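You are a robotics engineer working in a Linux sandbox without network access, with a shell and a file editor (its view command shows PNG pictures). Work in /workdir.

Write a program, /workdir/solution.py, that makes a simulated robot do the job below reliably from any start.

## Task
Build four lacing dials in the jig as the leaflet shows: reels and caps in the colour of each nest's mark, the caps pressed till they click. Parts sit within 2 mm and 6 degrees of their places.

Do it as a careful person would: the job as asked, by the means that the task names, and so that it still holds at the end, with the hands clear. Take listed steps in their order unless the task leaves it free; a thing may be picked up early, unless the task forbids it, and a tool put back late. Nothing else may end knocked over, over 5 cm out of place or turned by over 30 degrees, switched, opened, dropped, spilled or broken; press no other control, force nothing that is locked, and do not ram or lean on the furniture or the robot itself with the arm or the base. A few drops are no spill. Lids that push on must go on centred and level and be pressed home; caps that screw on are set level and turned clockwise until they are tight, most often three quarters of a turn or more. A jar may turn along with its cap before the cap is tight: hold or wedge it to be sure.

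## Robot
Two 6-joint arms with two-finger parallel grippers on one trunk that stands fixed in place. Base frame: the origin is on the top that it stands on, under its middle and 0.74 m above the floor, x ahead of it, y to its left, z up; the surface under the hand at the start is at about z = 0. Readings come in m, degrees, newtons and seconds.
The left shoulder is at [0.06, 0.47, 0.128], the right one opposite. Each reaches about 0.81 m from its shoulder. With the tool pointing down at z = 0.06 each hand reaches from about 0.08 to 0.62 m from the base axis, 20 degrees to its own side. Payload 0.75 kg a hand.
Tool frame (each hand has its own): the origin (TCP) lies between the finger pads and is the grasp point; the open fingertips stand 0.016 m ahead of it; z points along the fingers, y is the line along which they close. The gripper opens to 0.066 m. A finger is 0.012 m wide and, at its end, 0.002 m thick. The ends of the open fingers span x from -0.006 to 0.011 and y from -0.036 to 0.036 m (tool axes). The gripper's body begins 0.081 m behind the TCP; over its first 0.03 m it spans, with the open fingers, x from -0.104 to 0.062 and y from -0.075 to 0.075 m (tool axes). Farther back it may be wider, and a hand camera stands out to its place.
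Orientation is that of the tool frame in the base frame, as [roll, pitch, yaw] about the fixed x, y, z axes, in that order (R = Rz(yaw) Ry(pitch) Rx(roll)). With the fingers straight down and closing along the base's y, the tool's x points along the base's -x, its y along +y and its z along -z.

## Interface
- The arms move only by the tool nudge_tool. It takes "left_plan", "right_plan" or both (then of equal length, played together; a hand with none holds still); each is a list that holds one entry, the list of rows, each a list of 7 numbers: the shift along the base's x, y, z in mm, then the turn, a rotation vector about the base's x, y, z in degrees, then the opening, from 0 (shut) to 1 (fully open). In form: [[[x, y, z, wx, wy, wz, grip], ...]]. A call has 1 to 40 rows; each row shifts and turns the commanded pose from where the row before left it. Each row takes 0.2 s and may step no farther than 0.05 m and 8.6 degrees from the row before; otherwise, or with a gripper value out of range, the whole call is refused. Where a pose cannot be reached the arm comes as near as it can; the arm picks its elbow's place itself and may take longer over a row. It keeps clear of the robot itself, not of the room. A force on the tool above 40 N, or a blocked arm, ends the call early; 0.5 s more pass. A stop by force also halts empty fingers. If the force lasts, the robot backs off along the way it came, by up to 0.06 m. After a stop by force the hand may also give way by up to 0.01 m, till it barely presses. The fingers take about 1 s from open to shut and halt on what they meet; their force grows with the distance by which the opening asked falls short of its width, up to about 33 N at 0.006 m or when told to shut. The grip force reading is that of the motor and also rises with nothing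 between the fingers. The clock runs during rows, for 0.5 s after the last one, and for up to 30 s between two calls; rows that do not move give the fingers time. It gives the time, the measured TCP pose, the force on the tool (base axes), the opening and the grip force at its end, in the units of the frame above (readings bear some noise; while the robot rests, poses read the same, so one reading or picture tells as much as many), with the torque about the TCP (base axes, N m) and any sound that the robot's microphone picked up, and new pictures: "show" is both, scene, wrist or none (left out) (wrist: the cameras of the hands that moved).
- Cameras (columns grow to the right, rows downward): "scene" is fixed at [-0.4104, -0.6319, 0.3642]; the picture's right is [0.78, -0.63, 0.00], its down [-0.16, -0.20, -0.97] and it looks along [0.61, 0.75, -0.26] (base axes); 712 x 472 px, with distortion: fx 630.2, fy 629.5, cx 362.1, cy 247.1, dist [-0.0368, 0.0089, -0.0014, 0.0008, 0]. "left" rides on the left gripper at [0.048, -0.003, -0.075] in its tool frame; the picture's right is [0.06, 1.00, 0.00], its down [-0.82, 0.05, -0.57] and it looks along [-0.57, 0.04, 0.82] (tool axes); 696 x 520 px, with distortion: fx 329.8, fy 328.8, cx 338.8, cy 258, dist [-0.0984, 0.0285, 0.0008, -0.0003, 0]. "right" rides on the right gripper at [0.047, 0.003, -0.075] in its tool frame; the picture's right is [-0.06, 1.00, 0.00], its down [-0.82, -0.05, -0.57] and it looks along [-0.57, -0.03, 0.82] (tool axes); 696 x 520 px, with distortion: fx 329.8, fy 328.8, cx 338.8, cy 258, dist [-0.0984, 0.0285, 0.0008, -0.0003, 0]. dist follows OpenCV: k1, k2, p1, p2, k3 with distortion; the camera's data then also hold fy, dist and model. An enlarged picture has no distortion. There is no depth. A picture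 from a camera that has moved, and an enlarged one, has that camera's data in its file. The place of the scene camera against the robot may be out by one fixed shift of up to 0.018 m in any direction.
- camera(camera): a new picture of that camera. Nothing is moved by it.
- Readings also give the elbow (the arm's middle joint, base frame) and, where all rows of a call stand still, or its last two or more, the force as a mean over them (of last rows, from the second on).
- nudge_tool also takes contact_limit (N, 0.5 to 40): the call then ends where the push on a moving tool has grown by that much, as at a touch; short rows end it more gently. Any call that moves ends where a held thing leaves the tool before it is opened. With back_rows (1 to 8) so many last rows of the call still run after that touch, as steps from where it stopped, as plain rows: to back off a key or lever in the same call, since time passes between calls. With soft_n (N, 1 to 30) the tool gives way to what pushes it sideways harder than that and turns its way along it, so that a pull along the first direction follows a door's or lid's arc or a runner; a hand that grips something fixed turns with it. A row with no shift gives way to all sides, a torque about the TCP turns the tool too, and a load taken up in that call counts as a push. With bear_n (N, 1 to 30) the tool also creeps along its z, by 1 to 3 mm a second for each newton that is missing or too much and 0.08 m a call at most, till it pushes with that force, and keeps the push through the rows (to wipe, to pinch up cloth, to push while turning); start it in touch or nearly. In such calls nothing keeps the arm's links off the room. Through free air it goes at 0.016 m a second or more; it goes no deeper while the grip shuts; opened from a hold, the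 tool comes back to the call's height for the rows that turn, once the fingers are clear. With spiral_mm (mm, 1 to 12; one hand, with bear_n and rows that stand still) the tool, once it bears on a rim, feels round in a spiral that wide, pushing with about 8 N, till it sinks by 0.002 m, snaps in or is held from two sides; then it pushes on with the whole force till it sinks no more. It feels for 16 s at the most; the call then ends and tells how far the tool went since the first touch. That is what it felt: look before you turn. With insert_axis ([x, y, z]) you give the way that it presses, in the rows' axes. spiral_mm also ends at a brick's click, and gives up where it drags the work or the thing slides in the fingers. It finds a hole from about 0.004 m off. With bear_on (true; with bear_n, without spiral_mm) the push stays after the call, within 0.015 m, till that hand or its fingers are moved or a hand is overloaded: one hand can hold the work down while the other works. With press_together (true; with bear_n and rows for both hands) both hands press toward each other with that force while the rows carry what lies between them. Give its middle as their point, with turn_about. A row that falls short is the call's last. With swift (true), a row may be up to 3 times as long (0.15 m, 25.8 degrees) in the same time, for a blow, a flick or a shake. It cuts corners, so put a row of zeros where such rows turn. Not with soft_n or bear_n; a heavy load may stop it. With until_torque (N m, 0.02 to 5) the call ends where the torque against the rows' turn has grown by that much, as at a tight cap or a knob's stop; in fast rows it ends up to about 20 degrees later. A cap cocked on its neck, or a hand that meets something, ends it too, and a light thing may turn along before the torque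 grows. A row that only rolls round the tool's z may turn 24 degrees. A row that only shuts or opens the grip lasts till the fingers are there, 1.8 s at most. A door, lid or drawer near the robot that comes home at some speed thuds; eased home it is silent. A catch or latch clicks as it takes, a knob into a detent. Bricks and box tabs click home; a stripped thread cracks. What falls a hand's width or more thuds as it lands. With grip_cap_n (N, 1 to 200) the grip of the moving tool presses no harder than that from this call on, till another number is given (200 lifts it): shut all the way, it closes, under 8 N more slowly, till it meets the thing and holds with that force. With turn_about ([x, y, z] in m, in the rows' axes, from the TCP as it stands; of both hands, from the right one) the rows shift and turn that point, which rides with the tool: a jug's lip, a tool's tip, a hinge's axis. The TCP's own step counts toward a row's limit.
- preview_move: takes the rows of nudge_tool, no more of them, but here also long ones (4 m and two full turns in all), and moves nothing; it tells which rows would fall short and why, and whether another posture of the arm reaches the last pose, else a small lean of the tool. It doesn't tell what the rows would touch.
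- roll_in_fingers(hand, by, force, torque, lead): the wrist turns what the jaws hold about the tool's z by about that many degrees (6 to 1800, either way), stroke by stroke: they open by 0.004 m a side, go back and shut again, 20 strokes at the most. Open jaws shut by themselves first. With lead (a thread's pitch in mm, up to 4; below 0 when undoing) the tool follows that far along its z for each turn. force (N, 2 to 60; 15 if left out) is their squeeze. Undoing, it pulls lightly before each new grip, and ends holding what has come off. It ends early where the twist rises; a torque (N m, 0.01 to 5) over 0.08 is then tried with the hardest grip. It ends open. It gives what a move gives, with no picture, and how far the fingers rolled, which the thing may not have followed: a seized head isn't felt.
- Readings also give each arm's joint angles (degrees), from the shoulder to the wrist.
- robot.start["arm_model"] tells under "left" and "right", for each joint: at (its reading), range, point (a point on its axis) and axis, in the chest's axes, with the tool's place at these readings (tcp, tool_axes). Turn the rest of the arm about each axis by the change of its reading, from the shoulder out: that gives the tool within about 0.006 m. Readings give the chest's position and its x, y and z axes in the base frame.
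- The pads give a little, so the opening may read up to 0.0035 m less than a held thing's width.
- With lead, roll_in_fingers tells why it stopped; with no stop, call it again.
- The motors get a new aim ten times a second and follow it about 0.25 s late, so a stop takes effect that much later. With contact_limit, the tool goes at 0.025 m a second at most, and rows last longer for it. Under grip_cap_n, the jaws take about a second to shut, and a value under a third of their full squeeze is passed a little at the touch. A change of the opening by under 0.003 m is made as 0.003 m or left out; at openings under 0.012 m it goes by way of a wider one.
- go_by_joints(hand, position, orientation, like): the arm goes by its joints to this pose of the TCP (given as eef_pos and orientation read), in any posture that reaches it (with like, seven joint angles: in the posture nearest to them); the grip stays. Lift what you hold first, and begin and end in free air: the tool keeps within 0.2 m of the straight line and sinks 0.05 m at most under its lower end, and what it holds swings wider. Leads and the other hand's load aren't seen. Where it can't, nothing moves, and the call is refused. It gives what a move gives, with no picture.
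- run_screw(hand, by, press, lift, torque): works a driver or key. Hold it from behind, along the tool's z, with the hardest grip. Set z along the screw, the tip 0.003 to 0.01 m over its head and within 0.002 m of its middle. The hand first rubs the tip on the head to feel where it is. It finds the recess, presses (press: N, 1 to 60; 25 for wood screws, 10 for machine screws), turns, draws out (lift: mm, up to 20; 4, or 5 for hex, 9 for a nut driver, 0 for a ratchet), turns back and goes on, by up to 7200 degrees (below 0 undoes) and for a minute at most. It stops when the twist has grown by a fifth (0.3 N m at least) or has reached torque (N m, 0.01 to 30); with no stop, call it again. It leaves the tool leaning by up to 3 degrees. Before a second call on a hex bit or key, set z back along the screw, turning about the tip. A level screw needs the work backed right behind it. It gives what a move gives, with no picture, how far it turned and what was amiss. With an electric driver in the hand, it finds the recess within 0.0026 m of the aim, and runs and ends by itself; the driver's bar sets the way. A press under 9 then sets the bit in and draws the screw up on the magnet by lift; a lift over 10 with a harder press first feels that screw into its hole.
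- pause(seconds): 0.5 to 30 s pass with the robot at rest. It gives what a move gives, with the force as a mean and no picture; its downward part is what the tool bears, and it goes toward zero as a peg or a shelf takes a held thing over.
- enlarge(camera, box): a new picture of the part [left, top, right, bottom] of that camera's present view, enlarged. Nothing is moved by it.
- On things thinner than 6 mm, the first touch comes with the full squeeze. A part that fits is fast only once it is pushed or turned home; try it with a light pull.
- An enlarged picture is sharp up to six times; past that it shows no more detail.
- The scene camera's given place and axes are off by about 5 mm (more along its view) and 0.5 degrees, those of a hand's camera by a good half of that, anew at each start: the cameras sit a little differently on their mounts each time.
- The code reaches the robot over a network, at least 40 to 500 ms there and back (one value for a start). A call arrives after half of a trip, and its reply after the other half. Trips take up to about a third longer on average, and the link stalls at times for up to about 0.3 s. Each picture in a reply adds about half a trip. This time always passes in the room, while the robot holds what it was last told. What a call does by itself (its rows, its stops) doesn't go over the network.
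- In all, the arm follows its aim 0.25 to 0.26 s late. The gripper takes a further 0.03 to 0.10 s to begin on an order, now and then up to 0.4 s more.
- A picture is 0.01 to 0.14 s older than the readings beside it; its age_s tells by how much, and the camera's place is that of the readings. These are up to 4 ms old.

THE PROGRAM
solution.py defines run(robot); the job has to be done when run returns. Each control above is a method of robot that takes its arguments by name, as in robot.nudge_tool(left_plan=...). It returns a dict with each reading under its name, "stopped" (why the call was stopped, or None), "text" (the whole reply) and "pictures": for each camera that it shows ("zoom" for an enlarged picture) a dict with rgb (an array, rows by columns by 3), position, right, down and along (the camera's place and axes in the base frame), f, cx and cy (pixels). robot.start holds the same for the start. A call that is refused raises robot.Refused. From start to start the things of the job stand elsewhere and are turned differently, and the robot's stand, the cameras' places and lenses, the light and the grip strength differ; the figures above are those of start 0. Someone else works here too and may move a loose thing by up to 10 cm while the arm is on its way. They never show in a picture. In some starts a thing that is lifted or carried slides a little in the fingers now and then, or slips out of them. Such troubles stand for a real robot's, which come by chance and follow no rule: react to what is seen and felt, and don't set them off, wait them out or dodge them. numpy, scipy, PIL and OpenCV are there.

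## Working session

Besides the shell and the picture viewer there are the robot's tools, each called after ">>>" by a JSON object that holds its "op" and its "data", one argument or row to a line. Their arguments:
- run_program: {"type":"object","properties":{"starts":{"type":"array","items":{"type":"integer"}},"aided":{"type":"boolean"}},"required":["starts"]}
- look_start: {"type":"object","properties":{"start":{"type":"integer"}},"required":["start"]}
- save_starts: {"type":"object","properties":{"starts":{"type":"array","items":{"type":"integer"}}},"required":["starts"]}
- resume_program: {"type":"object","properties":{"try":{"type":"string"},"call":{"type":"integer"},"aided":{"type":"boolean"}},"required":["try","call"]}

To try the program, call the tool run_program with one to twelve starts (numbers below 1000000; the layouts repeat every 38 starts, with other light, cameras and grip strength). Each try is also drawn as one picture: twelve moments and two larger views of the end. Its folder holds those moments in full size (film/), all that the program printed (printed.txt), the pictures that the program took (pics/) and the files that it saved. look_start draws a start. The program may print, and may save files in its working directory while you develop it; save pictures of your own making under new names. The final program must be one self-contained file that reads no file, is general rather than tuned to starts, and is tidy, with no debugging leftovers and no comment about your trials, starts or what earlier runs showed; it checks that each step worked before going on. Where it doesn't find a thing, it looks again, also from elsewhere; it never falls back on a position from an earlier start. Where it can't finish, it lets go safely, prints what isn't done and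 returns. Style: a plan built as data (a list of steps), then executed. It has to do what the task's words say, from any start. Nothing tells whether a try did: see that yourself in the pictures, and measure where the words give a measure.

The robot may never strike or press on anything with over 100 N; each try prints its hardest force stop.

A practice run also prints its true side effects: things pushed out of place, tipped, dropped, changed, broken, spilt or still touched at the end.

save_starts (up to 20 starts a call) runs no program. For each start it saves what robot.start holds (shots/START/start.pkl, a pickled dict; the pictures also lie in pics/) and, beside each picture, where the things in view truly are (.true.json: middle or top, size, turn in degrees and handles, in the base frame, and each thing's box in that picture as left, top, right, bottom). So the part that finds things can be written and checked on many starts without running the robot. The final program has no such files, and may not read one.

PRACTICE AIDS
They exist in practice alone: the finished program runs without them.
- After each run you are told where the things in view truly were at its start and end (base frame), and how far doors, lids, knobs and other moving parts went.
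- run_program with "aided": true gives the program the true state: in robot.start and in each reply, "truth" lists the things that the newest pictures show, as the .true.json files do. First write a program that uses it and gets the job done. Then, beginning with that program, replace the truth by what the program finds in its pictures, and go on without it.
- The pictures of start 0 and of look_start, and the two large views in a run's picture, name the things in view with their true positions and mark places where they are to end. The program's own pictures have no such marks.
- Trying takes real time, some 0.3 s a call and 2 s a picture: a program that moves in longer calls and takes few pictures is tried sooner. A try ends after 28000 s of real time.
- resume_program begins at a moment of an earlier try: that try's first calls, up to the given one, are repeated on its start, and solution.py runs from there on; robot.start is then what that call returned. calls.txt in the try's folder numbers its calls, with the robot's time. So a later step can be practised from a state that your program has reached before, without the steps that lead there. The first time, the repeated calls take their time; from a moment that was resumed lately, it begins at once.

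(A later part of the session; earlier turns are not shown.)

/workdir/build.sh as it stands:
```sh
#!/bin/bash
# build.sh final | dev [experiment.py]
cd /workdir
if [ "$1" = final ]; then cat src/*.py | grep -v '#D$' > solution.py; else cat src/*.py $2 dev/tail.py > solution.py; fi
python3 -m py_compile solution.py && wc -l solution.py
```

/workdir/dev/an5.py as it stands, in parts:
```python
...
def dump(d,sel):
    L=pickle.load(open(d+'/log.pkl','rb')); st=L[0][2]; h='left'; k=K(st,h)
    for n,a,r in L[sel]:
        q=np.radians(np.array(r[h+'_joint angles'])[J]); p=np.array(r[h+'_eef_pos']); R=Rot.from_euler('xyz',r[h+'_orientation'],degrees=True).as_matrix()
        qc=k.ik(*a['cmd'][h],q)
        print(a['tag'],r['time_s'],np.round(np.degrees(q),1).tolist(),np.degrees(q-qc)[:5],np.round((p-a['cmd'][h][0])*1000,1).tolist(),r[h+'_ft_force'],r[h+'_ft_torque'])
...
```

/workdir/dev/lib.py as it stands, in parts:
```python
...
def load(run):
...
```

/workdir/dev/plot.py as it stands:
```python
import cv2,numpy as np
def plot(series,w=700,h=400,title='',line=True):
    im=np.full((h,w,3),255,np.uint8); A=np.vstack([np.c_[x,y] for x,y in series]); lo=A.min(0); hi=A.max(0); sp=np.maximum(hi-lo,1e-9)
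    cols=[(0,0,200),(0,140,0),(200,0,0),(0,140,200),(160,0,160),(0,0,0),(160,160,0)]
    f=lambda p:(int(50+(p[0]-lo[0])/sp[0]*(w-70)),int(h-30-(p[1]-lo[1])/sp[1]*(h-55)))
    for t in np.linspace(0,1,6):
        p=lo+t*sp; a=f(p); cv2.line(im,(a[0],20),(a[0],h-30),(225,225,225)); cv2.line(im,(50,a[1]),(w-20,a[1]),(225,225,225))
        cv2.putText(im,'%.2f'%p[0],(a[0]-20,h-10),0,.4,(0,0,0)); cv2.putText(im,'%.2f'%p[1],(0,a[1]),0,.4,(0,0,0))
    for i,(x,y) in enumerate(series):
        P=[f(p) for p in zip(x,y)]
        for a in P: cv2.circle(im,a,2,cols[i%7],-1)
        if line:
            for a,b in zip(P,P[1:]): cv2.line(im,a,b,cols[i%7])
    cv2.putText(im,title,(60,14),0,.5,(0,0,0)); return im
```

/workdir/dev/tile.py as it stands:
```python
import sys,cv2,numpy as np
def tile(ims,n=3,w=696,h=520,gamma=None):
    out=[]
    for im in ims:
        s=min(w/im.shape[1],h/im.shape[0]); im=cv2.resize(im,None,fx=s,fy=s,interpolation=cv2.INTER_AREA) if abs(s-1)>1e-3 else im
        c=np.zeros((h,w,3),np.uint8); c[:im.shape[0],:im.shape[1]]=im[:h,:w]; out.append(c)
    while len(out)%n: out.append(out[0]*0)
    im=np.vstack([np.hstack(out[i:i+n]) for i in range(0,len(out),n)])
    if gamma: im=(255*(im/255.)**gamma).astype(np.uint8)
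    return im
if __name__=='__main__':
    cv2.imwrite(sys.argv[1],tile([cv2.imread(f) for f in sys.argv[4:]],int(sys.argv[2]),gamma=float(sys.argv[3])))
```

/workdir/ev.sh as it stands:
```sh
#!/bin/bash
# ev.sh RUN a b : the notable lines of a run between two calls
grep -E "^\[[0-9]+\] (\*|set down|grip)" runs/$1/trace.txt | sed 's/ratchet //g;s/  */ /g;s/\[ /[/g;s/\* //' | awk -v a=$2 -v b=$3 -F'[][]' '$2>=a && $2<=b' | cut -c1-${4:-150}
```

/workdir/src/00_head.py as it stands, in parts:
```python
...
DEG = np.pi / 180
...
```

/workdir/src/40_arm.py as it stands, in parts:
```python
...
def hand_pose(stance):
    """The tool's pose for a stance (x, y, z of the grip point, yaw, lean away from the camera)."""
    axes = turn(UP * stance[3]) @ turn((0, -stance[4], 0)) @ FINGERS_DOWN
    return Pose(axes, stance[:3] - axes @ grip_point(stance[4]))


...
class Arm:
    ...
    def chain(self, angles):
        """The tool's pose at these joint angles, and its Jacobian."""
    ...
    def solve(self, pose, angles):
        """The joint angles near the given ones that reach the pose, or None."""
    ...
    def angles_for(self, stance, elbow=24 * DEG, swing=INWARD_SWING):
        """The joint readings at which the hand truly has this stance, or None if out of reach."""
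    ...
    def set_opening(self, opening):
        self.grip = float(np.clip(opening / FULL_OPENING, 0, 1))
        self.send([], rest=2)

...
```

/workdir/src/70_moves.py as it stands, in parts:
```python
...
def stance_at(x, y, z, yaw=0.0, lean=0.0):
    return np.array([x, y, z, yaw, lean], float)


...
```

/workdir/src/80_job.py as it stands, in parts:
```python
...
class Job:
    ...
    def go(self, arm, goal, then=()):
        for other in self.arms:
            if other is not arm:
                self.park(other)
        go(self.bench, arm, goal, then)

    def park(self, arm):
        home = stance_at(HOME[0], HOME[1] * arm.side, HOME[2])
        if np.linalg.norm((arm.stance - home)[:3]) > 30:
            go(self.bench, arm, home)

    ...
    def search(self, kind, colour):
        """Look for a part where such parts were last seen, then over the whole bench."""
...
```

>>> {"op": "run_program", "data": {
  "starts": [14,21,29,10,2],
  "aided": true
}}

```text
start 14: the program ran to its end; ended at 1530 s after 1447 calls; force stops 0; side effects: none; picture: runs/030_start14/film.png
truly, at the start (base frame, m): dial housing middle [0.04, -0.095, 0.01], turned 30.0 degrees; blue lace reel middle [0.068, 0.056, 0.008], turned 176.0 degrees; ratchet ring middle [0.029, -0.321, 0.004], turned 89.0 degrees; dial housing middle [0.221, 0.194, 0.01], turned 40.0 degrees; blue lace reel middle [0.105, -0.046, 0.008], turned 105.0 degrees; ratchet ring middle [0.166, -0.336, 0.004], turned -61.0 degrees; dial housing middle [0.251, 0.378, 0.01], turned -48.0 degrees; ratchet ring middle [0.044, -0.202, 0.004], turned 9.0 degrees; dial housing middle [0.284, -0.089, 0.01], turned -25.0 degrees; red lace reel middle [0.247, 0.272, 0.008], turned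 -131.0 degrees; ratchet ring middle [0.324, -0.386, 0.004], turned -160.0 degrees; blue dial cap middle [0.218, -0.247, 0.006], turned 33.0 degrees; blue dial cap middle [0.321, -0.218, 0.006], turned 138.0 degrees; red dial cap middle [0.149, -0.198, 0.006], turned -38.0 degrees; red dial cap middle [0.413, -0.311, 0.006], turned -92.0 degrees; leaflet middle [0.511, 0.029, 0.133], turned -95.0 degrees
truly, at the end (base frame, m): dial housing middle [0.227, -0.148, 0.023], turned 90.0 degrees; blue lace reel middle [0.227, -0.018, 0.024], turned 145.0 degrees; ratchet ring middle [0.029, -0.321, 0.004], turned 89.0 degrees; dial housing middle [0.227, -0.017, 0.023], turned 90.0 degrees; ratchet ring middle [0.166, -0.336, 0.004], turned -61.0 degrees; dial housing middle [0.227, 0.049, 0.023], turned -92.0 degrees; ratchet ring middle [0.044, -0.202, 0.004], turned 9.0 degrees; dial housing middle [0.227, -0.082, 0.023], turned -90.0 degrees; red lace reel middle [0.227, -0.082, 0.024], turned -72.0 degrees; blue dial cap middle [0.218, -0.247, 0.006], turned 33.0 degrees; blue dial cap middle [0.227, 0.049, 0.031], turned 151.0 degrees; red dial cap middle [0.149, -0.198, 0.006], turned -38.0 degrees; red dial cap middle [0.413, -0.311, 0.006], turned -92.0 degrees
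[76] the housing is not where it was
[140] the ratchet ring is not where it was
[211] COCKED
[379] the left hand was stopped
[435] no hand gets at a red reel
[491] no hand gets at a red reel
[547] no hand gets at a red reel
[603] no hand gets at a red reel
[659] no hand gets at a red reel
[715] no hand gets at a red reel
[771] no hand gets at a red reel
[827] no hand gets at a red reel
[883] no hand gets at a red reel
[939] no hand gets at a red reel
[995] no hand gets at a red reel
[1051] no hand gets at a red reel
[1107] no hand gets at a red reel
[1163] no hand gets at a red reel
[1219] no hand gets at a red reel
[1275] no hand gets at a red reel
[1331] no hand gets at a red reel
[1387] no hand gets at a red reel
[1443] no hand gets at a red reel
Stopped: no hand gets at a red reel. Not done: fit a reel in nest 4 from the left; fit a ratchet ring in nest 2 from the left; fit a ratchet ring in nest 3 from the left; fit a ratchet ring in nest 4 from the left; fit a cap in nest 2 from the left; check the dial in nest 2; fit a cap in nest 3 from the left; check the dial in nest 3; fit a cap in nest 4 from the left; check the dial in nest 4; check the dial in nest 1; take the hands away
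[1447] calls 1448 pics 93 cpu 985 t [1530.4]

start 21: the program ran to its end; ended at 810 s after 545 calls; force stops 0; side effects: none; picture: runs/030_start21/film.png
truly, at the start (base frame, m): dial housing middle [0.106, 0.222, 0.01], turned -94.0 degrees; blue lace reel middle [0.344, 0.44, 0.008], turned 168.0 degrees; ratchet ring middle [0.472, -0.179, 0.004], turned -53.0 degrees; dial housing middle [0.186, 0.154, 0.01], turned 60.0 degrees; blue lace reel middle [0.439, 0.122, 0.008], turned 51.0 degrees; ratchet ring middle [0.275, -0.307, 0.004], turned 92.0 degrees; dial housing middle [0.246, 0.317, 0.01], turned 164.0 degrees; red lace reel middle [0.447, 0.237, 0.008], turned -94.0 degrees; ratchet ring middle [0.412, -0.244, 0.004], turned 130.0 degrees; dial housing middle [0.261, 0.144, 0.01], turned 160.0 degrees; red lace reel middle [0.192, 0.446, 0.008], turned 165.0 degrees; ratchet ring middle [0.395, 0.039, 0.004], turned -2.0 degrees; blue dial cap middle [0.151, 0.062, 0.006], turned -42.0 degrees; blue dial cap middle [0.249, 0.033, 0.006], turned 70.0 degrees; red dial cap middle [0.196, -0.235, 0.006], turned 87.0 degrees; red dial cap middle [0.114, -0.301, 0.006], turned -147.0 degrees
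truly, at the end (base frame, m): dial housing middle [0.327, 0.002, 0.023], turned 89.0 degrees; dial housing middle [0.328, 0.132, 0.023], turned 91.0 degrees; dial housing middle [0.328, 0.199, 0.023], turned -88.0 degrees; dial housing middle [0.327, 0.067, 0.023], turned 90.0 degrees; blue dial cap middle [0.328, 0.132, 0.031], turned 3.0 degrees; blue dial cap middle [0.328, 0.199, 0.031], turned 101.0 degrees; red dial cap middle [0.327, 0.067, 0.031], turned 87.0 degrees; red dial cap middle [0.327, 0.002, 0.031], turned 138.0 degrees; leaflet middle [0.621, 0.199, 0.133], turned -97.0 degrees
[184] COCKED
[188] the dial does not sit in its place
[207] the dial does not sit in its place
Four dials are built and their caps have snapped home.
[545] calls 546 pics 140 cpu 66 t [809.7]

start 29: the program ran to its end; ended at 415 s after 293 calls; force stops 0; side effects: none; picture: runs/030_start29/film.png
truly, at the start (base frame, m): dial housing middle [0.398, 0.249, 0.01], turned -176.0 degrees; blue lace reel middle [0.214, 0.12, 0.008], turned 80.0 degrees; ratchet ring middle [0.412, -0.457, 0.004], turned 40.0 degrees; dial housing middle [0.235, 0.392, 0.01], turned 177.0 degrees; blue lace reel middle [0.426, 0.315, 0.008], turned -9.0 degrees; ratchet ring middle [0.325, -0.442, 0.004], turned 52.0 degrees; dial housing middle [0.012, 0.103, 0.01], turned -153.0 degrees; red lace reel middle [0.196, 0.461, 0.008], turned -150.0 degrees; ratchet ring middle [0.333, 0.026, 0.004], turned -131.0 degrees; dial housing middle [0.205, 0.061, 0.01], turned 41.0 degrees; ratchet ring middle [0.059, -0.331, 0.004], turned -23.0 degrees; blue dial cap middle [0.309, -0.354, 0.006], turned -172.0 degrees; blue dial cap middle [0.384, -0.056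, 0.006], turned -148.0 degrees; red dial cap middle [0.251, -0.225, 0.006], turned -46.0 degrees; red dial cap middle [0.074, -0.081, 0.006], turned -174.0 degrees; leaflet middle [0.545, -0.037, 0.133], turned -89.0 degrees
truly, at the end (base frame, m): dial housing middle [0.277, 0.033, 0.023], turned -91.0 degrees; blue lace reel middle [0.214, 0.12, 0.008], turned 80.0 degrees; ratchet ring middle [0.412, -0.457, 0.004], turned 40.0 degrees; dial housing middle [0.278, 0.099, 0.023], turned -88.0 degrees; ratchet ring middle [0.325, -0.442, 0.004], turned 52.0 degrees; dial housing middle [-0.053, 0.107, 0.01], turned -153.0 degrees; red lace reel middle [0.196, 0.461, 0.008], turned -150.0 degrees; dial housing middle [0.277, -0.034, 0.023], turned 90.0 degrees; ratchet ring middle [0.059, -0.331, 0.004], turned -23.0 degrees; blue dial cap middle [0.309, -0.354, 0.006], turned -172.0 degrees; blue dial cap middle [0.278, 0.099, 0.031], turned -100.0 degrees; red dial cap middle [0.251, -0.225, 0.006], turned -46.0 degrees; red dial cap middle [0.074, -0.081, 0.006], turned -174.0 degrees
[183] COCKED
[251] the housing is not where it was
[253] no hand gets at a dark housing
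[255] no hand gets at a dark housing
[257] no hand gets at a dark housing
[259] no hand gets at a dark housing
[261] no hand gets at a dark housing
[263] no hand gets at a dark housing
[265] no hand gets at a dark housing
[267] no hand gets at a dark housing
[269] no hand gets at a dark housing
[271] no hand gets at a dark housing
[273] no hand gets at a dark housing
[275] no hand gets at a dark housing
[277] no hand gets at a dark housing
[279] no hand gets at a dark housing
[281] no hand gets at a dark housing
[283] no hand gets at a dark housing
[285] no hand gets at a dark housing
[287] no hand gets at a dark housing
[289] no hand gets at a dark housing
Stopped: no hand gets at a dark housing. Not done: fit a housing in nest 4 from the left; fit a reel in nest 2 from the left; fit a reel in nest 3 from the left; fit a reel in nest 4 from the left; fit a ratchet ring in nest 2 from the left; fit a ratchet ring in nest 3 from the left; fit a ratchet ring in nest 4 from the left; fit a cap in nest 2 from the left; check the dial in nest 2; fit a cap in nest 3 from the left; check the dial in nest 3; fit a cap in nest 4 from the left; check the dial in nest 4; check the dial in nest 1; take the hands away
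[293] calls 294 pics 66 cpu 57 t [415.0]

start 10: the program ran to its end; ended at 905 s after 634 calls; force stops 0; side effects: none; picture: runs/030_start10/film.png
truly, at the start (base frame, m): dial housing middle [0.048, 0.328, 0.01], turned 36.0 degrees; ratchet ring middle [0.406, -0.392, 0.004], turned -2.0 degrees; dial housing middle [0.407, 0.506, 0.01], turned -162.0 degrees; blue lace reel middle [0.171, 0.211, 0.008], turned -160.0 degrees; ratchet ring middle [0.375, 0.164, 0.004], turned -11.0 degrees; dial housing middle [0.359, 0.341, 0.01], turned -126.0 degrees; red lace reel middle [0.282, 0.315, 0.008], turned -73.0 degrees; ratchet ring middle [0.392, 0.054, 0.004], turned 69.0 degrees; dial housing middle [0.188, 0.602, 0.01], turned -8.0 degrees; red lace reel middle [0.123, 0.158, 0.008], turned 159.0 degrees; ratchet ring middle [0.397, -0.224, 0.004], turned -121.0 degrees; blue dial cap middle [0.212, -0.244, 0.006], turned 123.0 degrees; blue dial cap middle [0.258, -0.417, 0.006], turned 32.0 degrees; red dial cap middle [0.303, -0.132, 0.006], turned -160.0 degrees; leaflet middle [0.568, 0.041, 0.133], turned -81.0 degrees
truly, at the end (base frame, m): dial housing middle [0.277, 0.0, 0.023], turned 90.0 degrees; dial housing middle [0.277, 0.199, 0.023], turned -89.0 degrees; dial housing middle [0.277, 0.068, 0.023], turned -90.0 degrees; dial housing middle [0.277, 0.133, 0.023], turned -89.0 degrees; blue dial cap middle [0.277, 0.199, 0.031], turned 97.0 degrees; blue dial cap middle [0.277, 0.133, 0.031], turned 33.0 degrees; red dial cap middle [0.277, 0.0, 0.031], turned 153.0 degrees; red dial cap middle [0.277, 0.068, 0.031], turned 170.0 degrees
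[171] the cap lies otherwise than it seemed
[209] COCKED
[213] the dial does not sit in its place
[230] the dial does not sit in its place
Four dials are built and their caps have snapped home.
[634] calls 635 pics 159 cpu 72 t [904.9]

start 2: the program ran to its end; ended at 837 s after 621 calls; force stops 0; side effects: none; picture: runs/030_start2/film.png
truly, at the start (base frame, m): dial housing middle [0.234, 0.465, 0.01], turned -5.0 degrees; blue lace reel middle [0.315, 0.303, 0.008], turned -76.0 degrees; ratchet ring middle [0.29, -0.444, 0.004], turned 51.0 degrees; dial housing middle [0.466, 0.212, 0.01], turned 8.0 degrees; blue lace reel middle [0.405, 0.386, 0.008], turned -98.0 degrees; ratchet ring middle [0.246, 0.082, 0.004], turned 3.0 degrees; dial housing middle [0.354, 0.174, 0.01], turned 71.0 degrees; red lace reel middle [0.147, 0.236, 0.008], turned -94.0 degrees; ratchet ring middle [0.169, -0.379, 0.004], turned 80.0 degrees; dial housing middle [0.521, 0.308, 0.01], turned -70.0 degrees; ratchet ring middle [0.401, -0.225, 0.004], turned -120.0 degrees; blue dial cap middle [0.215, -0.299, 0.006], turned -108.0 degrees; blue dial cap middle [0.253, -0.072, 0.006], turned 118.0 degrees; red dial cap middle [0.317, -0.335, 0.006], turned 40.0 degrees; red dial cap middle [0.307, -0.215, 0.006], turned -101.0 degrees; leaflet middle [0.575, -0.05, 0.133], turned -86.0 degrees
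truly, at the end (base frame, m): dial housing middle [0.327, -0.032, 0.023], turned 90.0 degrees; dial housing middle [0.327, -0.098, 0.023], turned 91.0 degrees; dial housing middle [0.327, 0.034, 0.023], turned 89.0 degrees; dial housing middle [0.328, 0.099, 0.023], turned -92.0 degrees; blue dial cap middle [0.327, 0.034, 0.031], turned -138.0 degrees; blue dial cap middle [0.328, 0.099, 0.031], turned 101.0 degrees; red dial cap middle [0.327, -0.098, 0.031], turned 26.0 degrees; red dial cap middle [0.327, -0.032, 0.031], turned -132.0 degrees
[182] COCKED
[277] the housing does not sit in its place
[294] the housing does not show clearly
[323] the housing does not show clearly
[350] the housing does not show clearly
Four dials are built and their caps have snapped home.
[621] calls 622 pics 171 cpu 151 t [836.5]
```

```bash
cd /workdir && ./ev.sh 030_start14 360 440 200 | grep -v "== 3" | cut -c1-210 | head -24; echo; ./ev.sh 030_start14 360 440 120 | grep "== 3" | head -30; echo; ./ev.sh 030_start21 180 215; ./ev.sh 030_start10 160 236; echo; ./ev.sh 030_start2 180 190;  ./ev.sh 030_start2 262 400; ./ev.sh 030_start29 183 190;  ./ev.sh 030_start29 245 258
```

```text
[365] grip 11.700000000000001 29.9 [-0.34 0.41 -0.33]
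[377] seated reel l 1 [0.34 1.02 0.14] [-0.55 -0.17 0.00] 1.0 116 [([227, -82, 24], -72.0, 0, [0.016, 0.032])]
[379] ! nudge_tool None ["left hand out of reach, approached as far as the arm can: row 20 (row 20: the arm would meet the robot's body; short by 0.005 m and 0.0 degrees)"]
[379] the left hand was stopped
[382] ! preview_move None ["left hand would fall short: row 7 (row 7: the arm would meet the robot's body; short by 0.034 m and 0.0 degrees; another posture of the arm reaches the last pose)"]
[383] ! preview_move None ["left hand would fall short: row 17 (row 17: the arm would meet the robot's body; short by 0.005 m and 0.0 degrees; another posture of the arm reaches the last pose)"]
[384] ! preview_move None ["left hand would fall short: row 7 (row 7: the arm would meet the robot's body; short by 0.04 m and 0.0 degrees; another posture of the arm reaches the last pose)"]
[385] ! preview_move None ["left hand would fall short: row 15, 17 (row 15: the arm would meet the robot's body; short by 0.004 m and 0.0 degrees; another posture of the arm reaches the last pose)"]
[386] ! preview_move None ["left hand would fall short: row 4, 7 (row 4: the arm would meet the robot's body; short by 0.004 m and 1.0 degrees; another posture of the arm reaches the last pose)"]
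[387] ! preview_move None ["left hand would fall short: row 15, 16, 17 (row 15: the arm would meet the robot's body; short by 0.004 m and 0.0 degrees; another posture of the arm reaches the last pose)
[388] ! preview_move None ["left hand would fall short: row 5, 6, 7, 8 (row 5: the arm would meet the robot's body; short by 0.003 m and 1.0 degrees; another posture of the arm reaches the last pose)"
[389] ! preview_move None ["left hand would fall short: row 15, 16, 17 (row 15: the arm would meet the robot's body; short by 0.005 m and 0.0 degrees; another posture of the arm reaches the last pose)
[390] ! preview_move None ["left hand would fall short: row 5, 6, 7, 8 (row 5: the arm would meet the robot's body; short by 0.004 m and 2.0 degrees; another posture of the arm reaches the last pose)"
[391] ! preview_move None ["left hand would fall short: row 15, 16, 17, 18 (row 15: the arm would meet the robot's body; short by 0.006 m and 0.0 degrees; another posture of the arm reaches the last p
[392] ! preview_move None ["left hand would fall short: row 7, 8, 10 (row 7: the arm would meet the robot's body; short by 0.004 m and 3.0 degrees; no clear posture reaches the last pose from here; it
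[393] ! preview_move None ["left hand would fall short: row 15, 17 (row 15: the arm would meet the robot's body; short by 0.009 m and 1.0 degrees; no clear posture reaches the last pose from here; it 
[394] ! preview_move None ["left hand would fall short: row 6, 7, 9 (row 6: the arm would meet the robot's body; short by 0.005 m and 3.0 degrees; another posture of the arm reaches the last pose)"]
[395] ! preview_move None ["left hand would fall short: row 15, 16, 17 (row 15: the arm would meet the robot's body; short by 0.007 m and 0.0 degrees; another posture of the arm reaches the last pose)
[396] ! preview_move None ["left hand would fall short: row 7, 8, 9, 10 (row 7: the arm would meet the robot's body; short by 0.004 m and 3.0 degrees; no clear posture reaches the last pose from here)
[397] ! preview_move None ["left hand would fall short: row 15, 16, 17 (row 15: the arm would meet the robot's body; short by 0.009 m and 1.0 degrees; no clear posture reaches the last pose from here)
[398] ! preview_move None ["left hand would fall short: row 6, 7, 8, 9 (row 6: the arm would meet the robot's body; short by 0.005 m and 3.0 degrees; another posture of the arm reaches the last pose)"
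[399] ! preview_move None ["left hand would fall short: row 15, 16, 17 (row 15: the arm would meet the robot's body; short by 0.007 m and 0.0 degrees; another posture of the arm reaches the last pose)
[400] ! preview_move None ["left hand would fall short: row 5, 6, 7, 8 (row 5: the arm would meet the robot's body; short by 0.005 m and 2.0 degrees; another posture of the arm reaches the last pose)"
[401] ! preview_move None ["left hand would fall short: row 15, 16, 17, 18 (row 15: the arm would meet the robot's body; short by 0.005 m and 0.0 degrees; another posture of the arm reaches the last p

[377] == 3 red reel left [66 349 11] [-65 -43] relay [310 0 11] [75 -43] 49.4
[381] == 3 red reel left [66 349 11] [-65 -43] relay [310 0 11] [75 -43] 59.4
[383] == 3 red reel left [66 349 11] [-59 -43] relay [310 0 11] [75 -43] 62.3
[385] == 3 red reel left [66 349 11] [-59 -40] relay [310 0 11] [75 -40] 64.3
[387] == 3 red reel left [66 349 11] [-55 -43] relay [310 0 11] [75 -43] 67.0
[389] == 3 red reel left [66 349 11] [-55 -40] relay [310 0 11] [75 -40] 68.8
[391] == 3 red reel left [66 349 11] [-44 -43] relay [310 0 11] [75 -43] 70.7
[393] == 3 red reel left [66 349 11] [-50 -43] relay [310 0 11] [75 -43] 73.8
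[395] == 3 red reel left [66 349 11] [-44 -40] relay [310 0 11] [75 -40] 72.9
[397] == 3 red reel left [66 349 11] [-50 -40] relay [310 0 11] [75 -40] 75.8
[399] == 3 red reel left [66 349 11] [-59 -33] relay [310 0 10] [60 -33] 73.1
[401] == 3 red reel left [66 349 11] [-39 -43] relay [310 0 11] [75 -43] 78.8
[403] == 3 red reel left [66 349 11] [-55 -33] relay [310 0 10] [60 -33] 77.8
[405] == 3 red reel left [66 349 11] [-39 -40] relay [310 0 11] [75 -40] 81.2
[407] == 3 red reel left [66 349 11] [-44 -33] relay [310 0 10] [60 -33] 79.7
[409] == 3 red reel left [66 349 11] [-50 -33] relay [310 0 10] [60 -33] 83.3
[411] == 3 red reel left [66 349 11] [-35 -43] relay [310 0 11] [75 -43] 88.0
[413] == 3 red reel left [66 349 11] [-35 -40] relay [310 0 11] [75 -40] 90.6
[415] == 3 red reel left [66 349 10] [-55 -23] relay [310 0 10] [60 -23] 84.7
[417] == 3 red reel left [66 349 11] [-39 -33] relay [310 0 10] [60 -33] 88.1
[419] == 3 red reel left [66 349 10] [-50 -23] relay [310 0 10] [60 -23] 90.2
[421] == 3 red reel left [66 349 11] [-220 49] relay [310 0 11] [-90 49] 98.7
[423] == 3 red reel left [66 349 11] [-30 -43] relay [310 0 11] [75 -43] 98.2
[425] == 3 red reel left [66 349 11] [-35 -33] relay [310 0 10] [60 -33] 97.8
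[427] == 3 red reel left [66 349 11] [-30 -40] relay [310 0 11] [75 -40] 100.9
[429] == 3 red reel left [66 349 11] [-215 49] relay [310 0 11] [-90 49] 107.9
[431] == 3 red reel left [66 349 11] [-25 -43] relay [310 0 11] [75 -43] 109.6
[433] == 3 red reel left [66 349 11] [-210 54] relay [310 0 11] [-90 54] 112.9
[437] == 3 red reel left [66 349 11] [-65 -43] relay [310 0 11] [75 -43] 59.4
[439] == 3 red reel left [66 349 11] [-59 -43] relay [310 0 11] [75 -43] 62.3

[184] COCKED
[188] seated cap l 1 [-0.93 -1.22 1.80] [-6.00 0.71 0.00] 0.9 91 [([326, 198, 33], 101.0, 6, [0.025, 0.041])]
[188] the dial does not sit in its place
[194] seated cap l 0 [-1.27 -0.94 2.16] [-5.60 1.31 -0.00] 0.91 92 [([326, 198, 33], 101.0, 6, [0.025, 0.041])]
[198] grip 34.8 32.9 [-0.34 0.03 -1.42]
[207] the dial does not sit in its place
[213] seated cap l 0 [0.06 -0.14 0.05] [-0.11 -0.50 0.00] 0.95 96 [([328, 199, 31], 101.0, 0, [0.025, 0.036])]
[163] set down [2.36 0.94 6.57] 0.9250993551157156
[165] == 0 blue cap left [354 4 9] [-49 12] right [380 259 3] [-59 12] 13.9
[171] identify cap 0.97 0.96 [354.87 3.99 5.47] 0 1.0 [([365, 4, 6], 97.0, 0, [0.0, 0.011])]
[171] the cap lies otherwise than it seemed
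[182] grip 34.6 24.2 [0.32 0.58 -2.19]
[186] held cap [4.06 0.07 18.91] [-0.25 0.09 -1.90] [0.47 -0.01 -0.00] 0.95 79
[196] ! nudge_tool None ['heard: snap']
[204] grip 34.6 23.9 [-0.24 0.85 -1.31]
[209] COCKED
[213] seated cap l 1 [0.31 -0.25 1.79] [-4.62 -2.01 0.00] 0.9 90 [([277, 199, 33], 97.0, 6, [0.025, 0.04])]
[213] the dial does not sit in its place
[219] seated cap l 0 [0.14 -0.11 2.06] [-4.79 -1.56 -0.00] 0.91 92 [([277, 199, 33], 97.0, 6, [0.025, 0.04])]
[223] grip 34.8 24.1 [-0.43 0.09 -1.52]
[230] the dial does not sit in its place
[236] seated cap l 0 [-0.08 -0.22 0.28] [-0.31 0.08 0.00] 0.88 88 [([277, 199, 31], 97.0, 0, [0.025, 0.036])]

[182] COCKED
[186] seated cap l 1 [0.13 0.82 0.22] [0.13 0.19 -0.00] 0.94 94 [([328, 99, 31], 101.0, 0, [0.025, 0.036])]
[277] seated hous l 1 [0.59 -0.07 -0.27] [1.24 -1.34 7.28] 0.66 74 [([327, -99, 23], 89.0, 0, [0.013, 0.033])]
[277] the housing does not sit in its place
[285] identify housing 0.73 0.97 [327.27 -99.63 12.31] 177 3.2 [([327, -99, 23], 89.0, 0, [0.013, 0.033])]
[286] identify housing 0.78 0.97 [327.19 -99.70 12.22] 177 3.1 [([327, -99, 23], 89.0, 0, [0.013, 0.033])]
[290] identify housing 0.74 0.83 [329.70 -99.82 20.36] 2 10.3 [([327, -99, 23], 89.0, 0, [0.013, 0.033])]
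[290] == 3 dark housing right [329 -100 21] [24 0] right [160 -189 7] [29 0] 4.4
[294] identify housing 0.73 0.96 [328.34 -99.38 11.09] 178 2.0 [([327, -99, 23], 89.0, 0, [0.013, 0.033])]
[294] the housing does not show clearly
[300] identify housing 0.73 0.96 [327.67 -99.35 12.27] 177 3.2 [([327, -99, 23], 89.0, 0, [0.013, 0.033])]
[301] identify housing 0.72 0.95 [327.67 -99.56 12.16] 177 3.1 [([327, -99, 23], 89.0, 0, [0.013, 0.033])]
[302] identify housing 0.74 0.94 [327.71 -99.81 11.78] 177 2.7 [([327, -99, 23], 89.0, 0, [0.013, 0.033])]
[306] identify housing 0.74 1.0 [327.88 -100.48 9.86] 179 0.8 [([327, -99, 23], 89.0, 0, [0.013, 0.033])]
[307] identify housing 0.76 1.0 [327.61 -100.80 9.28] 179 0.2 [([327, -99, 23], 89.0, 0, [0.013, 0.033])]
[311] identify housing 0.7 1.0 [329.38 -98.29 12.92] 178 3.8 [([327, -99, 23], 89.0, 0, [0.013, 0.033])]
[317] identify housing 0.7 0.6 [329.60 -95.73 26.02] 2 15.9 [([327, -99, 23], 89.0, 0, [0.013, 0.033])]
[317] == 3 dark housing right [329 -96 22] [30 0] right [160 -190 7] [29 0] 4.2
[323] identify housing 0.76 0.94 [328.28 -99.64 10.85] 178 1.8 [([327, -99, 23], 89.0, 0, [0.013, 0.033])]
[323] the housing does not show clearly
[329] identify housing 0.73 0.97 [327.66 -99.14 12.19] 177 3.1 [([327, -99, 23], 89.0, 0, [0.013, 0.033])]
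[330] identify housing 0.72 0.97 [327.60 -99.32 12.00] 177 2.9 [([327, -99, 23], 89.0, 0, [0.013, 0.033])]
[334] identify housing 0.76 0.93 [329.92 -98.29 9.39] 157 0.2 [([327, -99, 23], 89.0, 0, [0.013, 0.033])]
[338] identify housing 0.7 1.0 [329.41 -97.73 13.58] 179 4.6 [([327, -99, 23], 89.0, 0, [0.013, 0.033])]
[344] identify housing 0.72 0.61 [329.91 -95.90 25.76] 2 15.8 [([327, -99, 23], 89.0, 0, [0.013, 0.033])]
[344] == 3 dark housing right [330 -96 22] [21 0] right [160 -190 7] [29 0] 4.2
[350] identify housing 0.75 0.93 [328.19 -99.30 10.95] 178 1.9 [([327, -99, 23], 89.0, 0, [0.013, 0.033])]
[350] the housing does not show clearly
[356] identify housing 0.74 0.85 [330.36 -99.80 22.15] 2 12.1 [([327, -99, 23], 89.0, 0, [0.013, 0.033])]
[367] grip 11.2 33.1 [-0.63 -0.06 -0.56]
[380] seated reel l 1 [0.42 -0.19 -0.56] [0.46 0.04 0.00] 0.92 108 [([327, 32, 24], -65.0, 0, [0.016, 0.032])]
[389] grip 11.2 32.6 [-0.80 0.41 -1.37]
[183] COCKED
[187] seated cap l 1 [0.33 0.20 -0.18] [0.09 -0.17 -0.00] 1.0 100 [([278, 99, 31], -100.0, 0, [0.025, 0.036])]
[248] seated hous l 1 [0.25 -0.68 -0.76] [-1.09 -0.83 0.69] 0.75 93 [([277, -34, 23], 90.0, 0, [0.013, 0.033])]
[248] == 3 dark housing left [13 100 8] [-135 54] relay [190 -50 7] [-90 54] 51.2
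[251] the housing is not where it was
[253] no hand gets at a dark housing
[255] no hand gets at a dark housing
[257] no hand gets at a dark housing
```

```bash
cd /workdir && cat > dev/x11.py <<'E'
def experiment(robot):
    job=Job(robot); arm,other=job.arms
    job.park(other); go(job.bench,arm,stance_at(300,400,150))
    out=[]
    for r,z in ((200,60),(300,10),(400,10),(520,10),(300,120),(420,250),(250,330)):
        for b in list(range(-150,-55,5))+list(range(40,151,10)):
            a=b*DEG; s=stance_at(60+r*np.cos(a),470+r*np.sin(a),z,a,0)
            pose=hand_pose(s); q=arm.solve(pose,np.array([-a,0.2,1.6,0,1.3,0]))
            if q is None: continue
            path=np.linspace(arm.angles,q,13)[1:]
            rows=arm.rows([arm.chain(a)[0] for a in path],longest=np.inf)
            t=robot.rb.preview_move(left_plan=[rows])['text']
            out.append((r,z,b,q,t))
    pickle.dump(out,open('map.pkl','wb'))
E
./build.sh dev dev/x11.py
```

```text
2198 solution.py
```

>>> {"op": "run_program", "data": {
  "starts": [29],
  "aided": true
}}

```text
start 29: the program ran to its end; ended at 44 s after 221 calls; force stops 0; side effects: none; picture: runs/031_start29/film.png
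truly, at the start (base frame, m): dial housing middle [0.398, 0.249, 0.01], turned -176.0 degrees; blue lace reel middle [0.214, 0.12, 0.008], turned 80.0 degrees; ratchet ring middle [0.412, -0.457, 0.004], turned 40.0 degrees; dial housing middle [0.235, 0.392, 0.01], turned 177.0 degrees; blue lace reel middle [0.426, 0.315, 0.008], turned -9.0 degrees; ratchet ring middle [0.325, -0.442, 0.004], turned 52.0 degrees; dial housing middle [0.012, 0.103, 0.01], turned -153.0 degrees; red lace reel middle [0.196, 0.461, 0.008], turned -150.0 degrees; ratchet ring middle [0.333, 0.026, 0.004], turned -131.0 degrees; dial housing middle [0.205, 0.061, 0.01], turned 41.0 degrees; ratchet ring middle [0.059, -0.331, 0.004], turned -23.0 degrees; blue dial cap middle [0.309, -0.354, 0.006], turned -172.0 degrees; blue dial cap middle [0.384, -0.056, 0.006], turned -148.0 degrees; red dial cap middle [0.251, -0.225, 0.006], turned -46.0 degrees; red dial cap middle [0.074, -0.081, 0.006], turned -174.0 degrees; leaflet middle [0.545, -0.037, 0.133], turned -89.0 degrees
truly, at the end (base frame, m): dial housing middle [0.398, 0.249, 0.01], turned -176.0 degrees; blue lace reel middle [0.214, 0.12, 0.008], turned 80.0 degrees; ratchet ring middle [0.412, -0.457, 0.004], turned 40.0 degrees; dial housing middle [0.235, 0.392, 0.01], turned 177.0 degrees; blue lace reel middle [0.426, 0.315, 0.008], turned -9.0 degrees; ratchet ring middle [0.325, -0.442, 0.004], turned 52.0 degrees; dial housing middle [0.012, 0.103, 0.01], turned -153.0 degrees; red lace reel middle [0.196, 0.461, 0.008], turned -150.0 degrees; ratchet ring middle [0.333, 0.026, 0.004], turned -131.0 degrees; dial housing middle [0.205, 0.061, 0.01], turned 41.0 degrees; ratchet ring middle [0.059, -0.331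, 0.004], turned -23.0 degrees; blue dial cap middle [0.309, -0.354, 0.006], turned -172.0 degrees; blue dial cap middle [0.384, -0.056, 0.006], turned -148.0 degrees; red dial cap middle [0.251, -0.225, 0.006], turned -46.0 degrees; red dial cap middle [0.074, -0.081, 0.006], turned -174.0 degrees
[4] calls 5 pics 3 cpu 1 t [6.5]
```

```bash
cd /workdir && python3 - <<'E'
import pickle,glob,collections,re,numpy as np
out=pickle.load(open(sorted(glob.glob('runs/*_start29/map.pkl'))[-1],'rb'))
by=collections.defaultdict(str); qs={}
for r,z,b,q,t in out:
    c='.' if 'every row' in t else 'A' if 'another posture' in t else 'L' if 'lean' in t else 'x'
    by[r,z]+=(' ' if b==40 else '')+c; qs[r,z]=np.int32(np.degrees(q[1:3]))
print('bearing -150..-60 by 5 | 40..150 by 10')
for k,v in by.items(): print(f'{k[0]:4d}{k[1]:4d}',v,qs[k])
for r,z,b,q,t in out:
    if (r,z)==(400,10) and b in(-80,-90,-105,-120,60,90): print(b,t[:420])
E
```

```text
bearing -150..-60 by 5 | 40..150 by 10
 200  60 xxxxxxxxxxxxxxx.... ...xxxxxxxxx [-21 142]
 300  10 xxxxxxxxxxxxxxx.... ...xxxxxxxxx [  3 127]
 400  10 xxxxxxxxxxxxxxx.... ...xxxxxxxxx [ 19 104]
 520  10 xxxxxxxxxxxxxxx.... ...xxxxxxxxx [40 68]
 300 120 xxxxxxxxxxxxxxx.... ...xxxxxxxxx [ -7 116]
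 420 250 xxxxxxxxxxxxxxx.... ...xxxxxxxxx [13 64]
 250 330 xxxxxxxxxxxxxxx.... ...xxxxxxxxx [-15  83]
-120 left hand would fall short: row 8, 9, 10, 11, 12 (row 8: the arm would meet the robot's body; short by 0.056 m and 10.0 degrees; no clear posture reaches the last pose from here)
-105 left hand would fall short: row 9, 10, 11, 12 (row 9: the arm would meet the robot's body; short by 0.041 m and 7.0 degrees; no clear posture reaches the last pose from here)
-90 left hand would fall short: row 10, 11, 12 (row 10: the arm would meet the robot's body; short by 0.006 m and 1.0 degrees; no clear posture reaches the last pose from here; it does with the tool turned by [0.0, 30.0, 0.0] degrees about the base axes)
-80 left hand would fall short: row 12 (row 12: the arm would meet the robot's body; short by 0.024 m and 4.0 degrees; no clear posture reaches the last pose from here; it does with the tool turned by [-3.0, 15.0, 0.0] degrees about the base axes)
60 every row is in reach
90 left hand would fall short: row 10, 11, 12 (row 10: the arm would meet the robot's body; short by 0.046 m and 6.0 degrees; no clear posture reaches the last pose from here)
```

```bash
cd /workdir/dev && python3 - <<'E'
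from lib import *
L,N=load('030_start14')
for i in range(377,386):
    n,k,r=L[i]
    rows=np.array(k['left_plan'][0]) if 'left_plan' in k else None
    print(i,n,None if rows is None else (len(rows),rows.sum(0)[:6].round(1),rows[-1,6]),r.get('left_joint angles'),r.get('left_eef_pos'),r.get('left_orientation'),r['text'][:60] if n=='preview_move' else '')
print(np.array(L[378][1]['left_plan'][0])[-9:].round(1)); print(np.array(L[379][1]['left_plan'][0])[-6:].round(1))
E
grep -E "^\[[0-9]+\] \* (left|right)" ../runs/030_start14/trace.txt; grep "\[72\]" ../runs/030_start14/trace.txt | cut -c1-400; python3 - <<'E'
import pickle,numpy as np
out=pickle.load(open('/workdir/runs/025_start3/map.pkl','rb'))
q=np.degrees([o[1] for o in out]); ok=np.array(['every row' in o[2] for o in out]); s=np.array([o[0] for o in out])
print('max q0 ok',np.sort(q[ok,0])[-8:].round(2),'min',np.sort(q[ok,0])[:4].round(1))
far=np.hypot(s[:,0]-60,s[:,1]+470)>260
print('far refused q0',np.sort(q[far&~ok&(q[:,0]>0),0])[:30].round(1))
E
```

```text
377 enlarge None None None None 
378 preview_move (21, array([-163.40,  422.10,  -63.60,   12.60,   38.60,  -94.90]), np.float64(0.4090909090909091)) None None None every row is in reach
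379 nudge_tool (21, array([-162.50,  422.20,  -22.80,   12.60,   38.40,  -95.00]), np.float64(0.4090909090909091)) [74.7, -1.8, 0.0, 136.6, 5.8, 89.8, 5.1] [0.0731, 0.3459, 0.0768] [-179.4, -44.9, 112.6] 
380 nudge_tool (2, array([ 0.80, -2.60,  6.80, -1.00,  0.10,  0.10]), np.float64(0.4090909090909091)) [74.6, -2.3, 0.0, 136.6, 5.8, 90.5, 4.8] [0.0729, 0.347, 0.0794] [-179.0, -45.1, 112.1] 
381 nudge_tool (4, array([23.80, -8.90, -1.70,  1.20,  0.00,  0.00]), np.float64(0.4090909090909091)) [70.7, 0.4, 0.0, 133.3, 3.0, 91.8, 2.1] [0.0954, 0.3377, 0.0805] [-179.1, -45.5, 112.2] 
382 preview_move (7, array([-26.90,  13.10, -52.60,   0.50,   0.60,   0.10]), np.float64(0.4090909090909091)) None None None left hand would fall short: row 7 (row 7: the arm would meet
383 preview_move (18, array([-26.90,  13.10, -52.60,   0.50,   0.60,   0.10]), np.float64(0.4090909090909091)) None None None left hand would fall short: row 17 (row 17: the arm would me
384 preview_move (7, array([-26.50,  13.60, -52.70,   0.40,   0.60,   5.00]), np.float64(0.4090909090909091)) None None None left hand would fall short: row 7 (row 7: the arm would meet
385 preview_move (18, array([-26.50,  13.60, -52.70,   0.40,   0.60,   5.00]), np.float64(0.4090909090909091)) None None None left hand would fall short: row 15, 17 (row 15: the arm woul
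[[-10.10  26.30  -0.80   1.90   2.20  -5.90   0.40]
 [ -9.50  24.20  -0.80   1.90   1.80  -5.40   0.40]
 [ -8.60  21.80  -0.70   1.90   1.50  -4.90   0.40]
 [ -7.60  19.10  -0.70   1.70   1.10  -4.30   0.40]
 [ -6.50  16.10  -0.60   1.50   0.90  -3.60   0.40]
 [ -5.30  13.00  -0.50   1.30   0.60  -2.90   0.40]
 [ -0.30  -0.30  -8.40   0.70   0.30   0.40   0.40]
 [ -0.00   0.00  -4.80   0.00   0.00  -0.00   0.40]
 [ -0.90  -0.10 -40.80  -0.00   0.20   0.10   0.40]]
[[-7.60 19.10 -0.70  1.70  1.10 -4.30  0.40]
 [-6.50 16.10 -0.60  1.50  0.90 -3.60  0.40]
 [-5.30 13.00 -0.50  1.30  0.60 -2.90  0.40]
 [-0.30 -0.30 -8.40  0.70  0.30  0.40  0.40]
 [-0.00  0.00 -4.80  0.00  0.00 -0.00  0.40]
 [ 0.00  0.00  0.00  0.00  0.00  0.00  0.40]]
[17] * left 0.99 [-0.01  0.35  0.14  0.64 -2.44  2.23] [-0.51 -0.98 -1.99] [232.86 -50.75  15.20]
[34] * right 0.98 [ 1.61  0.59 -0.33 -5.98  0.16  2.84] [ 0.19  2.23  3.90] [229.75 -53.97  15.20]
[72] [('bca', 324, -223), ('rca', 414, -318), ('pra', 325, -392), ('pra', 30, -323), ('bca', 219, -249), ('pra', 166, -339), ('dho', 286, -92), ('rre', 66, 349), ('dho', 420, 617), ('bre', 73, 52), ('pra', 45, -204), ('dho', 44, -98), ('rca', 151, -200), ('rre', 253, 268), ('bre', 108, -50), ('dho', 227, 190), ('dho', 258, 376)]
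[72] == 0 dark housing left [ 420  617    6] [ 45   0] direct [ 230   45   19] [ 0  0] -22.3
max q0 ok [76.88 76.97 77.   77.   77.02 77.06 77.24 77.3 ] min [-65.1 -63.5 -63.  -61.6]
far refused q0 [68.7 69.6 72.8 74.  74.4 74.4 75.6 75.9 76.3 76.5 76.9 77.2 77.4 77.4
 77.4 77.4 77.4 77.4 77.4 77.5 77.5 77.6 77.6 77.7 77.8 77.8 77.8 77.9
 77.9 77.9]
```

```bash
cd /workdir && cat > dev/x12.py <<'E'
def experiment(robot):
    import re
    job=Job(robot); arm,other=job.arms
    job.park(other); go(job.bench,arm,stance_at(300,400,150))
    out=[]
    for opening,asked in ((27,27),(27,66),(50,50)):
      arm.set_opening(opening); arm.grip=asked/66
      for (b,rel),lean,z in product(((-90,35),(-60,0),(-30,0),(0,0),(0,30),(30,0)),(0,-23,-33,-43),(4,11,20,30,40,52,65,80)):
        if asked==66 and b!=-90: continue
        a=b*DEG; radii=np.arange(170,99,-2.5)
        ss=[stance_at(60+r*np.cos(a),470+r*np.sin(a),z,a+rel*DEG,lean*DEG) for r in radii]
        qs=[arm.angles_for(s,2*DEG,100*DEG) for s in ss]
        keepi=[i for i,q in enumerate(qs) if q is not None and q[0]<76.5*DEG]
        if not keepi: continue
        path=[*np.linspace(arm.angles,qs[keepi[0]],6)[1:-1],*[qs[i] for i in keepi]]
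        rows=arm.rows([arm.chain(q)[0] for q in path],longest=np.inf)
        t=robot.rb.preview_move(left_plan=[rows])['text']
        m=re.search(r'\(row (\d+): .*?short by ([\d.]+) m',t)
        lim=-1 if not m else 999 if int(m.group(1))<=5 else radii[keepi[int(m.group(1))-5]]+float(m.group(2))*1000
        out.append((opening,asked,b,rel,lean,z,lim))
    pickle.dump(out,open('map.pkl','wb'))
E
./build.sh dev dev/x12.py
```

```text
2205 solution.py
```

>>> {"op": "run_program", "data": {
  "starts": [14],
  "aided": true
}}

```text
start 14: the program ran to its end; ended at 64 s after 399 calls; force stops 0; side effects: none; picture: runs/032_start14/film.png
truly, at the start (base frame, m): dial housing middle [0.04, -0.095, 0.01], turned 30.0 degrees; blue lace reel middle [0.068, 0.056, 0.008], turned 176.0 degrees; ratchet ring middle [0.029, -0.321, 0.004], turned 89.0 degrees; dial housing middle [0.221, 0.194, 0.01], turned 40.0 degrees; blue lace reel middle [0.105, -0.046, 0.008], turned 105.0 degrees; ratchet ring middle [0.166, -0.336, 0.004], turned -61.0 degrees; dial housing middle [0.251, 0.378, 0.01], turned -48.0 degrees; ratchet ring middle [0.044, -0.202, 0.004], turned 9.0 degrees; dial housing middle [0.284, -0.089, 0.01], turned -25.0 degrees; red lace reel middle [0.247, 0.272, 0.008], turned -131.0 degrees; ratchet ring middle [0.324, -0.386, 0.004], turned -160.0 degrees; blue dial cap middle [0.218, -0.247, 0.006], turned 33.0 degrees; blue dial cap middle [0.321, -0.218, 0.006], turned 138.0 degrees; red dial cap middle [0.149, -0.198, 0.006], turned -38.0 degrees; red dial cap middle [0.413, -0.311, 0.006], turned -92.0 degrees; leaflet middle [0.511, 0.029, 0.133], turned -95.0 degrees
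truly, at the end (base frame, m): dial housing middle [0.04, -0.095, 0.01], turned 30.0 degrees; blue lace reel middle [0.068, 0.056, 0.008], turned 176.0 degrees; ratchet ring middle [0.029, -0.321, 0.004], turned 89.0 degrees; dial housing middle [0.221, 0.194, 0.01], turned 40.0 degrees; blue lace reel middle [0.105, -0.046, 0.008], turned 105.0 degrees; ratchet ring middle [0.166, -0.336, 0.004], turned -61.0 degrees; dial housing middle [0.251, 0.378, 0.01], turned -48.0 degrees; ratchet ring middle [0.044, -0.202, 0.004], turned 9.0 degrees; dial housing middle [0.284, -0.089, 0.01], turned -25.0 degrees; red lace reel middle [0.247, 0.272, 0.008], turned -131.0 degrees; ratchet ring middle [0.324, -0.386, 0.004], turned -160.0 degrees; blue dial cap middle [0.218, -0.247, 0.006], turned 33.0 degrees; blue dial cap middle [0.321, -0.218, 0.006], turned 138.0 degrees; red dial cap middle [0.149, -0.198, 0.006], turned -38.0 degrees; red dial cap middle [0.413, -0.311, 0.006], turned -92.0 degrees; leaflet middle [0.511, 0.029, 0.133], turned -95.0 degrees
[7] calls 8 pics 3 cpu 22 t [38.8]
```

```bash
cd /workdir && python3 - <<'E'
import pickle,glob,collections,re,numpy as np
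out=pickle.load(open(sorted(glob.glob('runs/*_start14/map.pkl'))[-1],'rb'))
by=collections.defaultdict(str)
for o,a,b,rel,lean,z,lim in out: by[b,rel,lean,o,a]+=f'{lim:4.0f}'
print('z: 4,11,20,30,40,52,65,80')
keys=sorted({k[:3] for k in by})
for k in keys: print('%4d%3d%4d'%k,'|'.join(by[k+o] for o in((27,27),(50,50),(27,66)) if k+o in by))
E
```

```text
z: 4,11,20,30,40,52,65,80
 -90 35 -43  104 108 114 120 120 120 120 120| 112 112 116 122 122 122 122 122| 104 108 114 120 120 120 120 120
 -90 35 -33  110 112 118 122 122 122 122 122| 116 116 119 124 124 124 124 124| 110 112 118 122 122 122 122 122
 -90 35 -23  120 120 119 122 122 122 122 122| 126 126 125 123 124 124 124 124| 120 120 119 122 122 122 122 122
 -60  0 -43  105 109 115 122 120 120 120 118| 104 109 115 120 120 120 120 118
 -60  0 -33  110 113 118 122 122 122 122 120| 109 112 118 122 122 122 122 119
 -60  0 -23  115 116 119 122 122 122 122 122| 114 116 119 122 122 122 122 122
 -60  0   0  138 138 136 130 128 126 124 120| 136 138 136 129 126 125 122 120
 -30  0 -43  108 113 120 125 125 125 125 122| 105 110 116 122 122 122 122 119
 -30  0 -33  114 118 122 126 126 126 126 124| 110 114 119 123 124 124 124 122
 -30  0 -23  118 118 118 118 118 118 118 118|  -1  -1 118 118 118 118 118 118
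 -30  0   0  128 128 128 128 128 128 118 118| 128 128 128 128 118 118 118 118
   0  0 -43  103 108 113 119 119 119 119 118|  -1 108 114 120 120 120 120 119
   0  0 -33   -1  -1  -1 118 118 118 118 118|  -1  -1  -1 118 118 118 118 118
   0  0 -23   -1  -1  -1 118 118 118 118 118|  -1  -1 118 118 118 118 118 118
   0  0   0  118 118 118 118 118 118 118 118| 118 118 118 118 118 118 118 118
   0 30 -43  119 120 122 125 125 125 125 124| 124 126 128 132 132 132 132 132
   0 30 -33  124 124 124 126 126 126 126 125| 128 130 130 132 134 134 134 132
   0 30 -23  118 118 118 118 118 118 118 118| 118 118 118 118 118 118 118 118
   0 30   0  118 118 118 118 118 118 118 118| 118 118 118 118 118 118 118 118
  30  0 -43  110 115 120 128 126 126 126 126| 108 112 118 124 123 123 123 122
  30  0 -33  116 119 123 128 128 128 128 128| 112 115 120 124 124 124 124 124
  30  0 -23  121 122 125 128 128  -1  -1  -1| 116 118 122 124 124  -1  -1  -1
  30  0   0  142 142 142 135  -1  -1  -1  -1| 136 136 136 132  -1  -1  -1  -1
```

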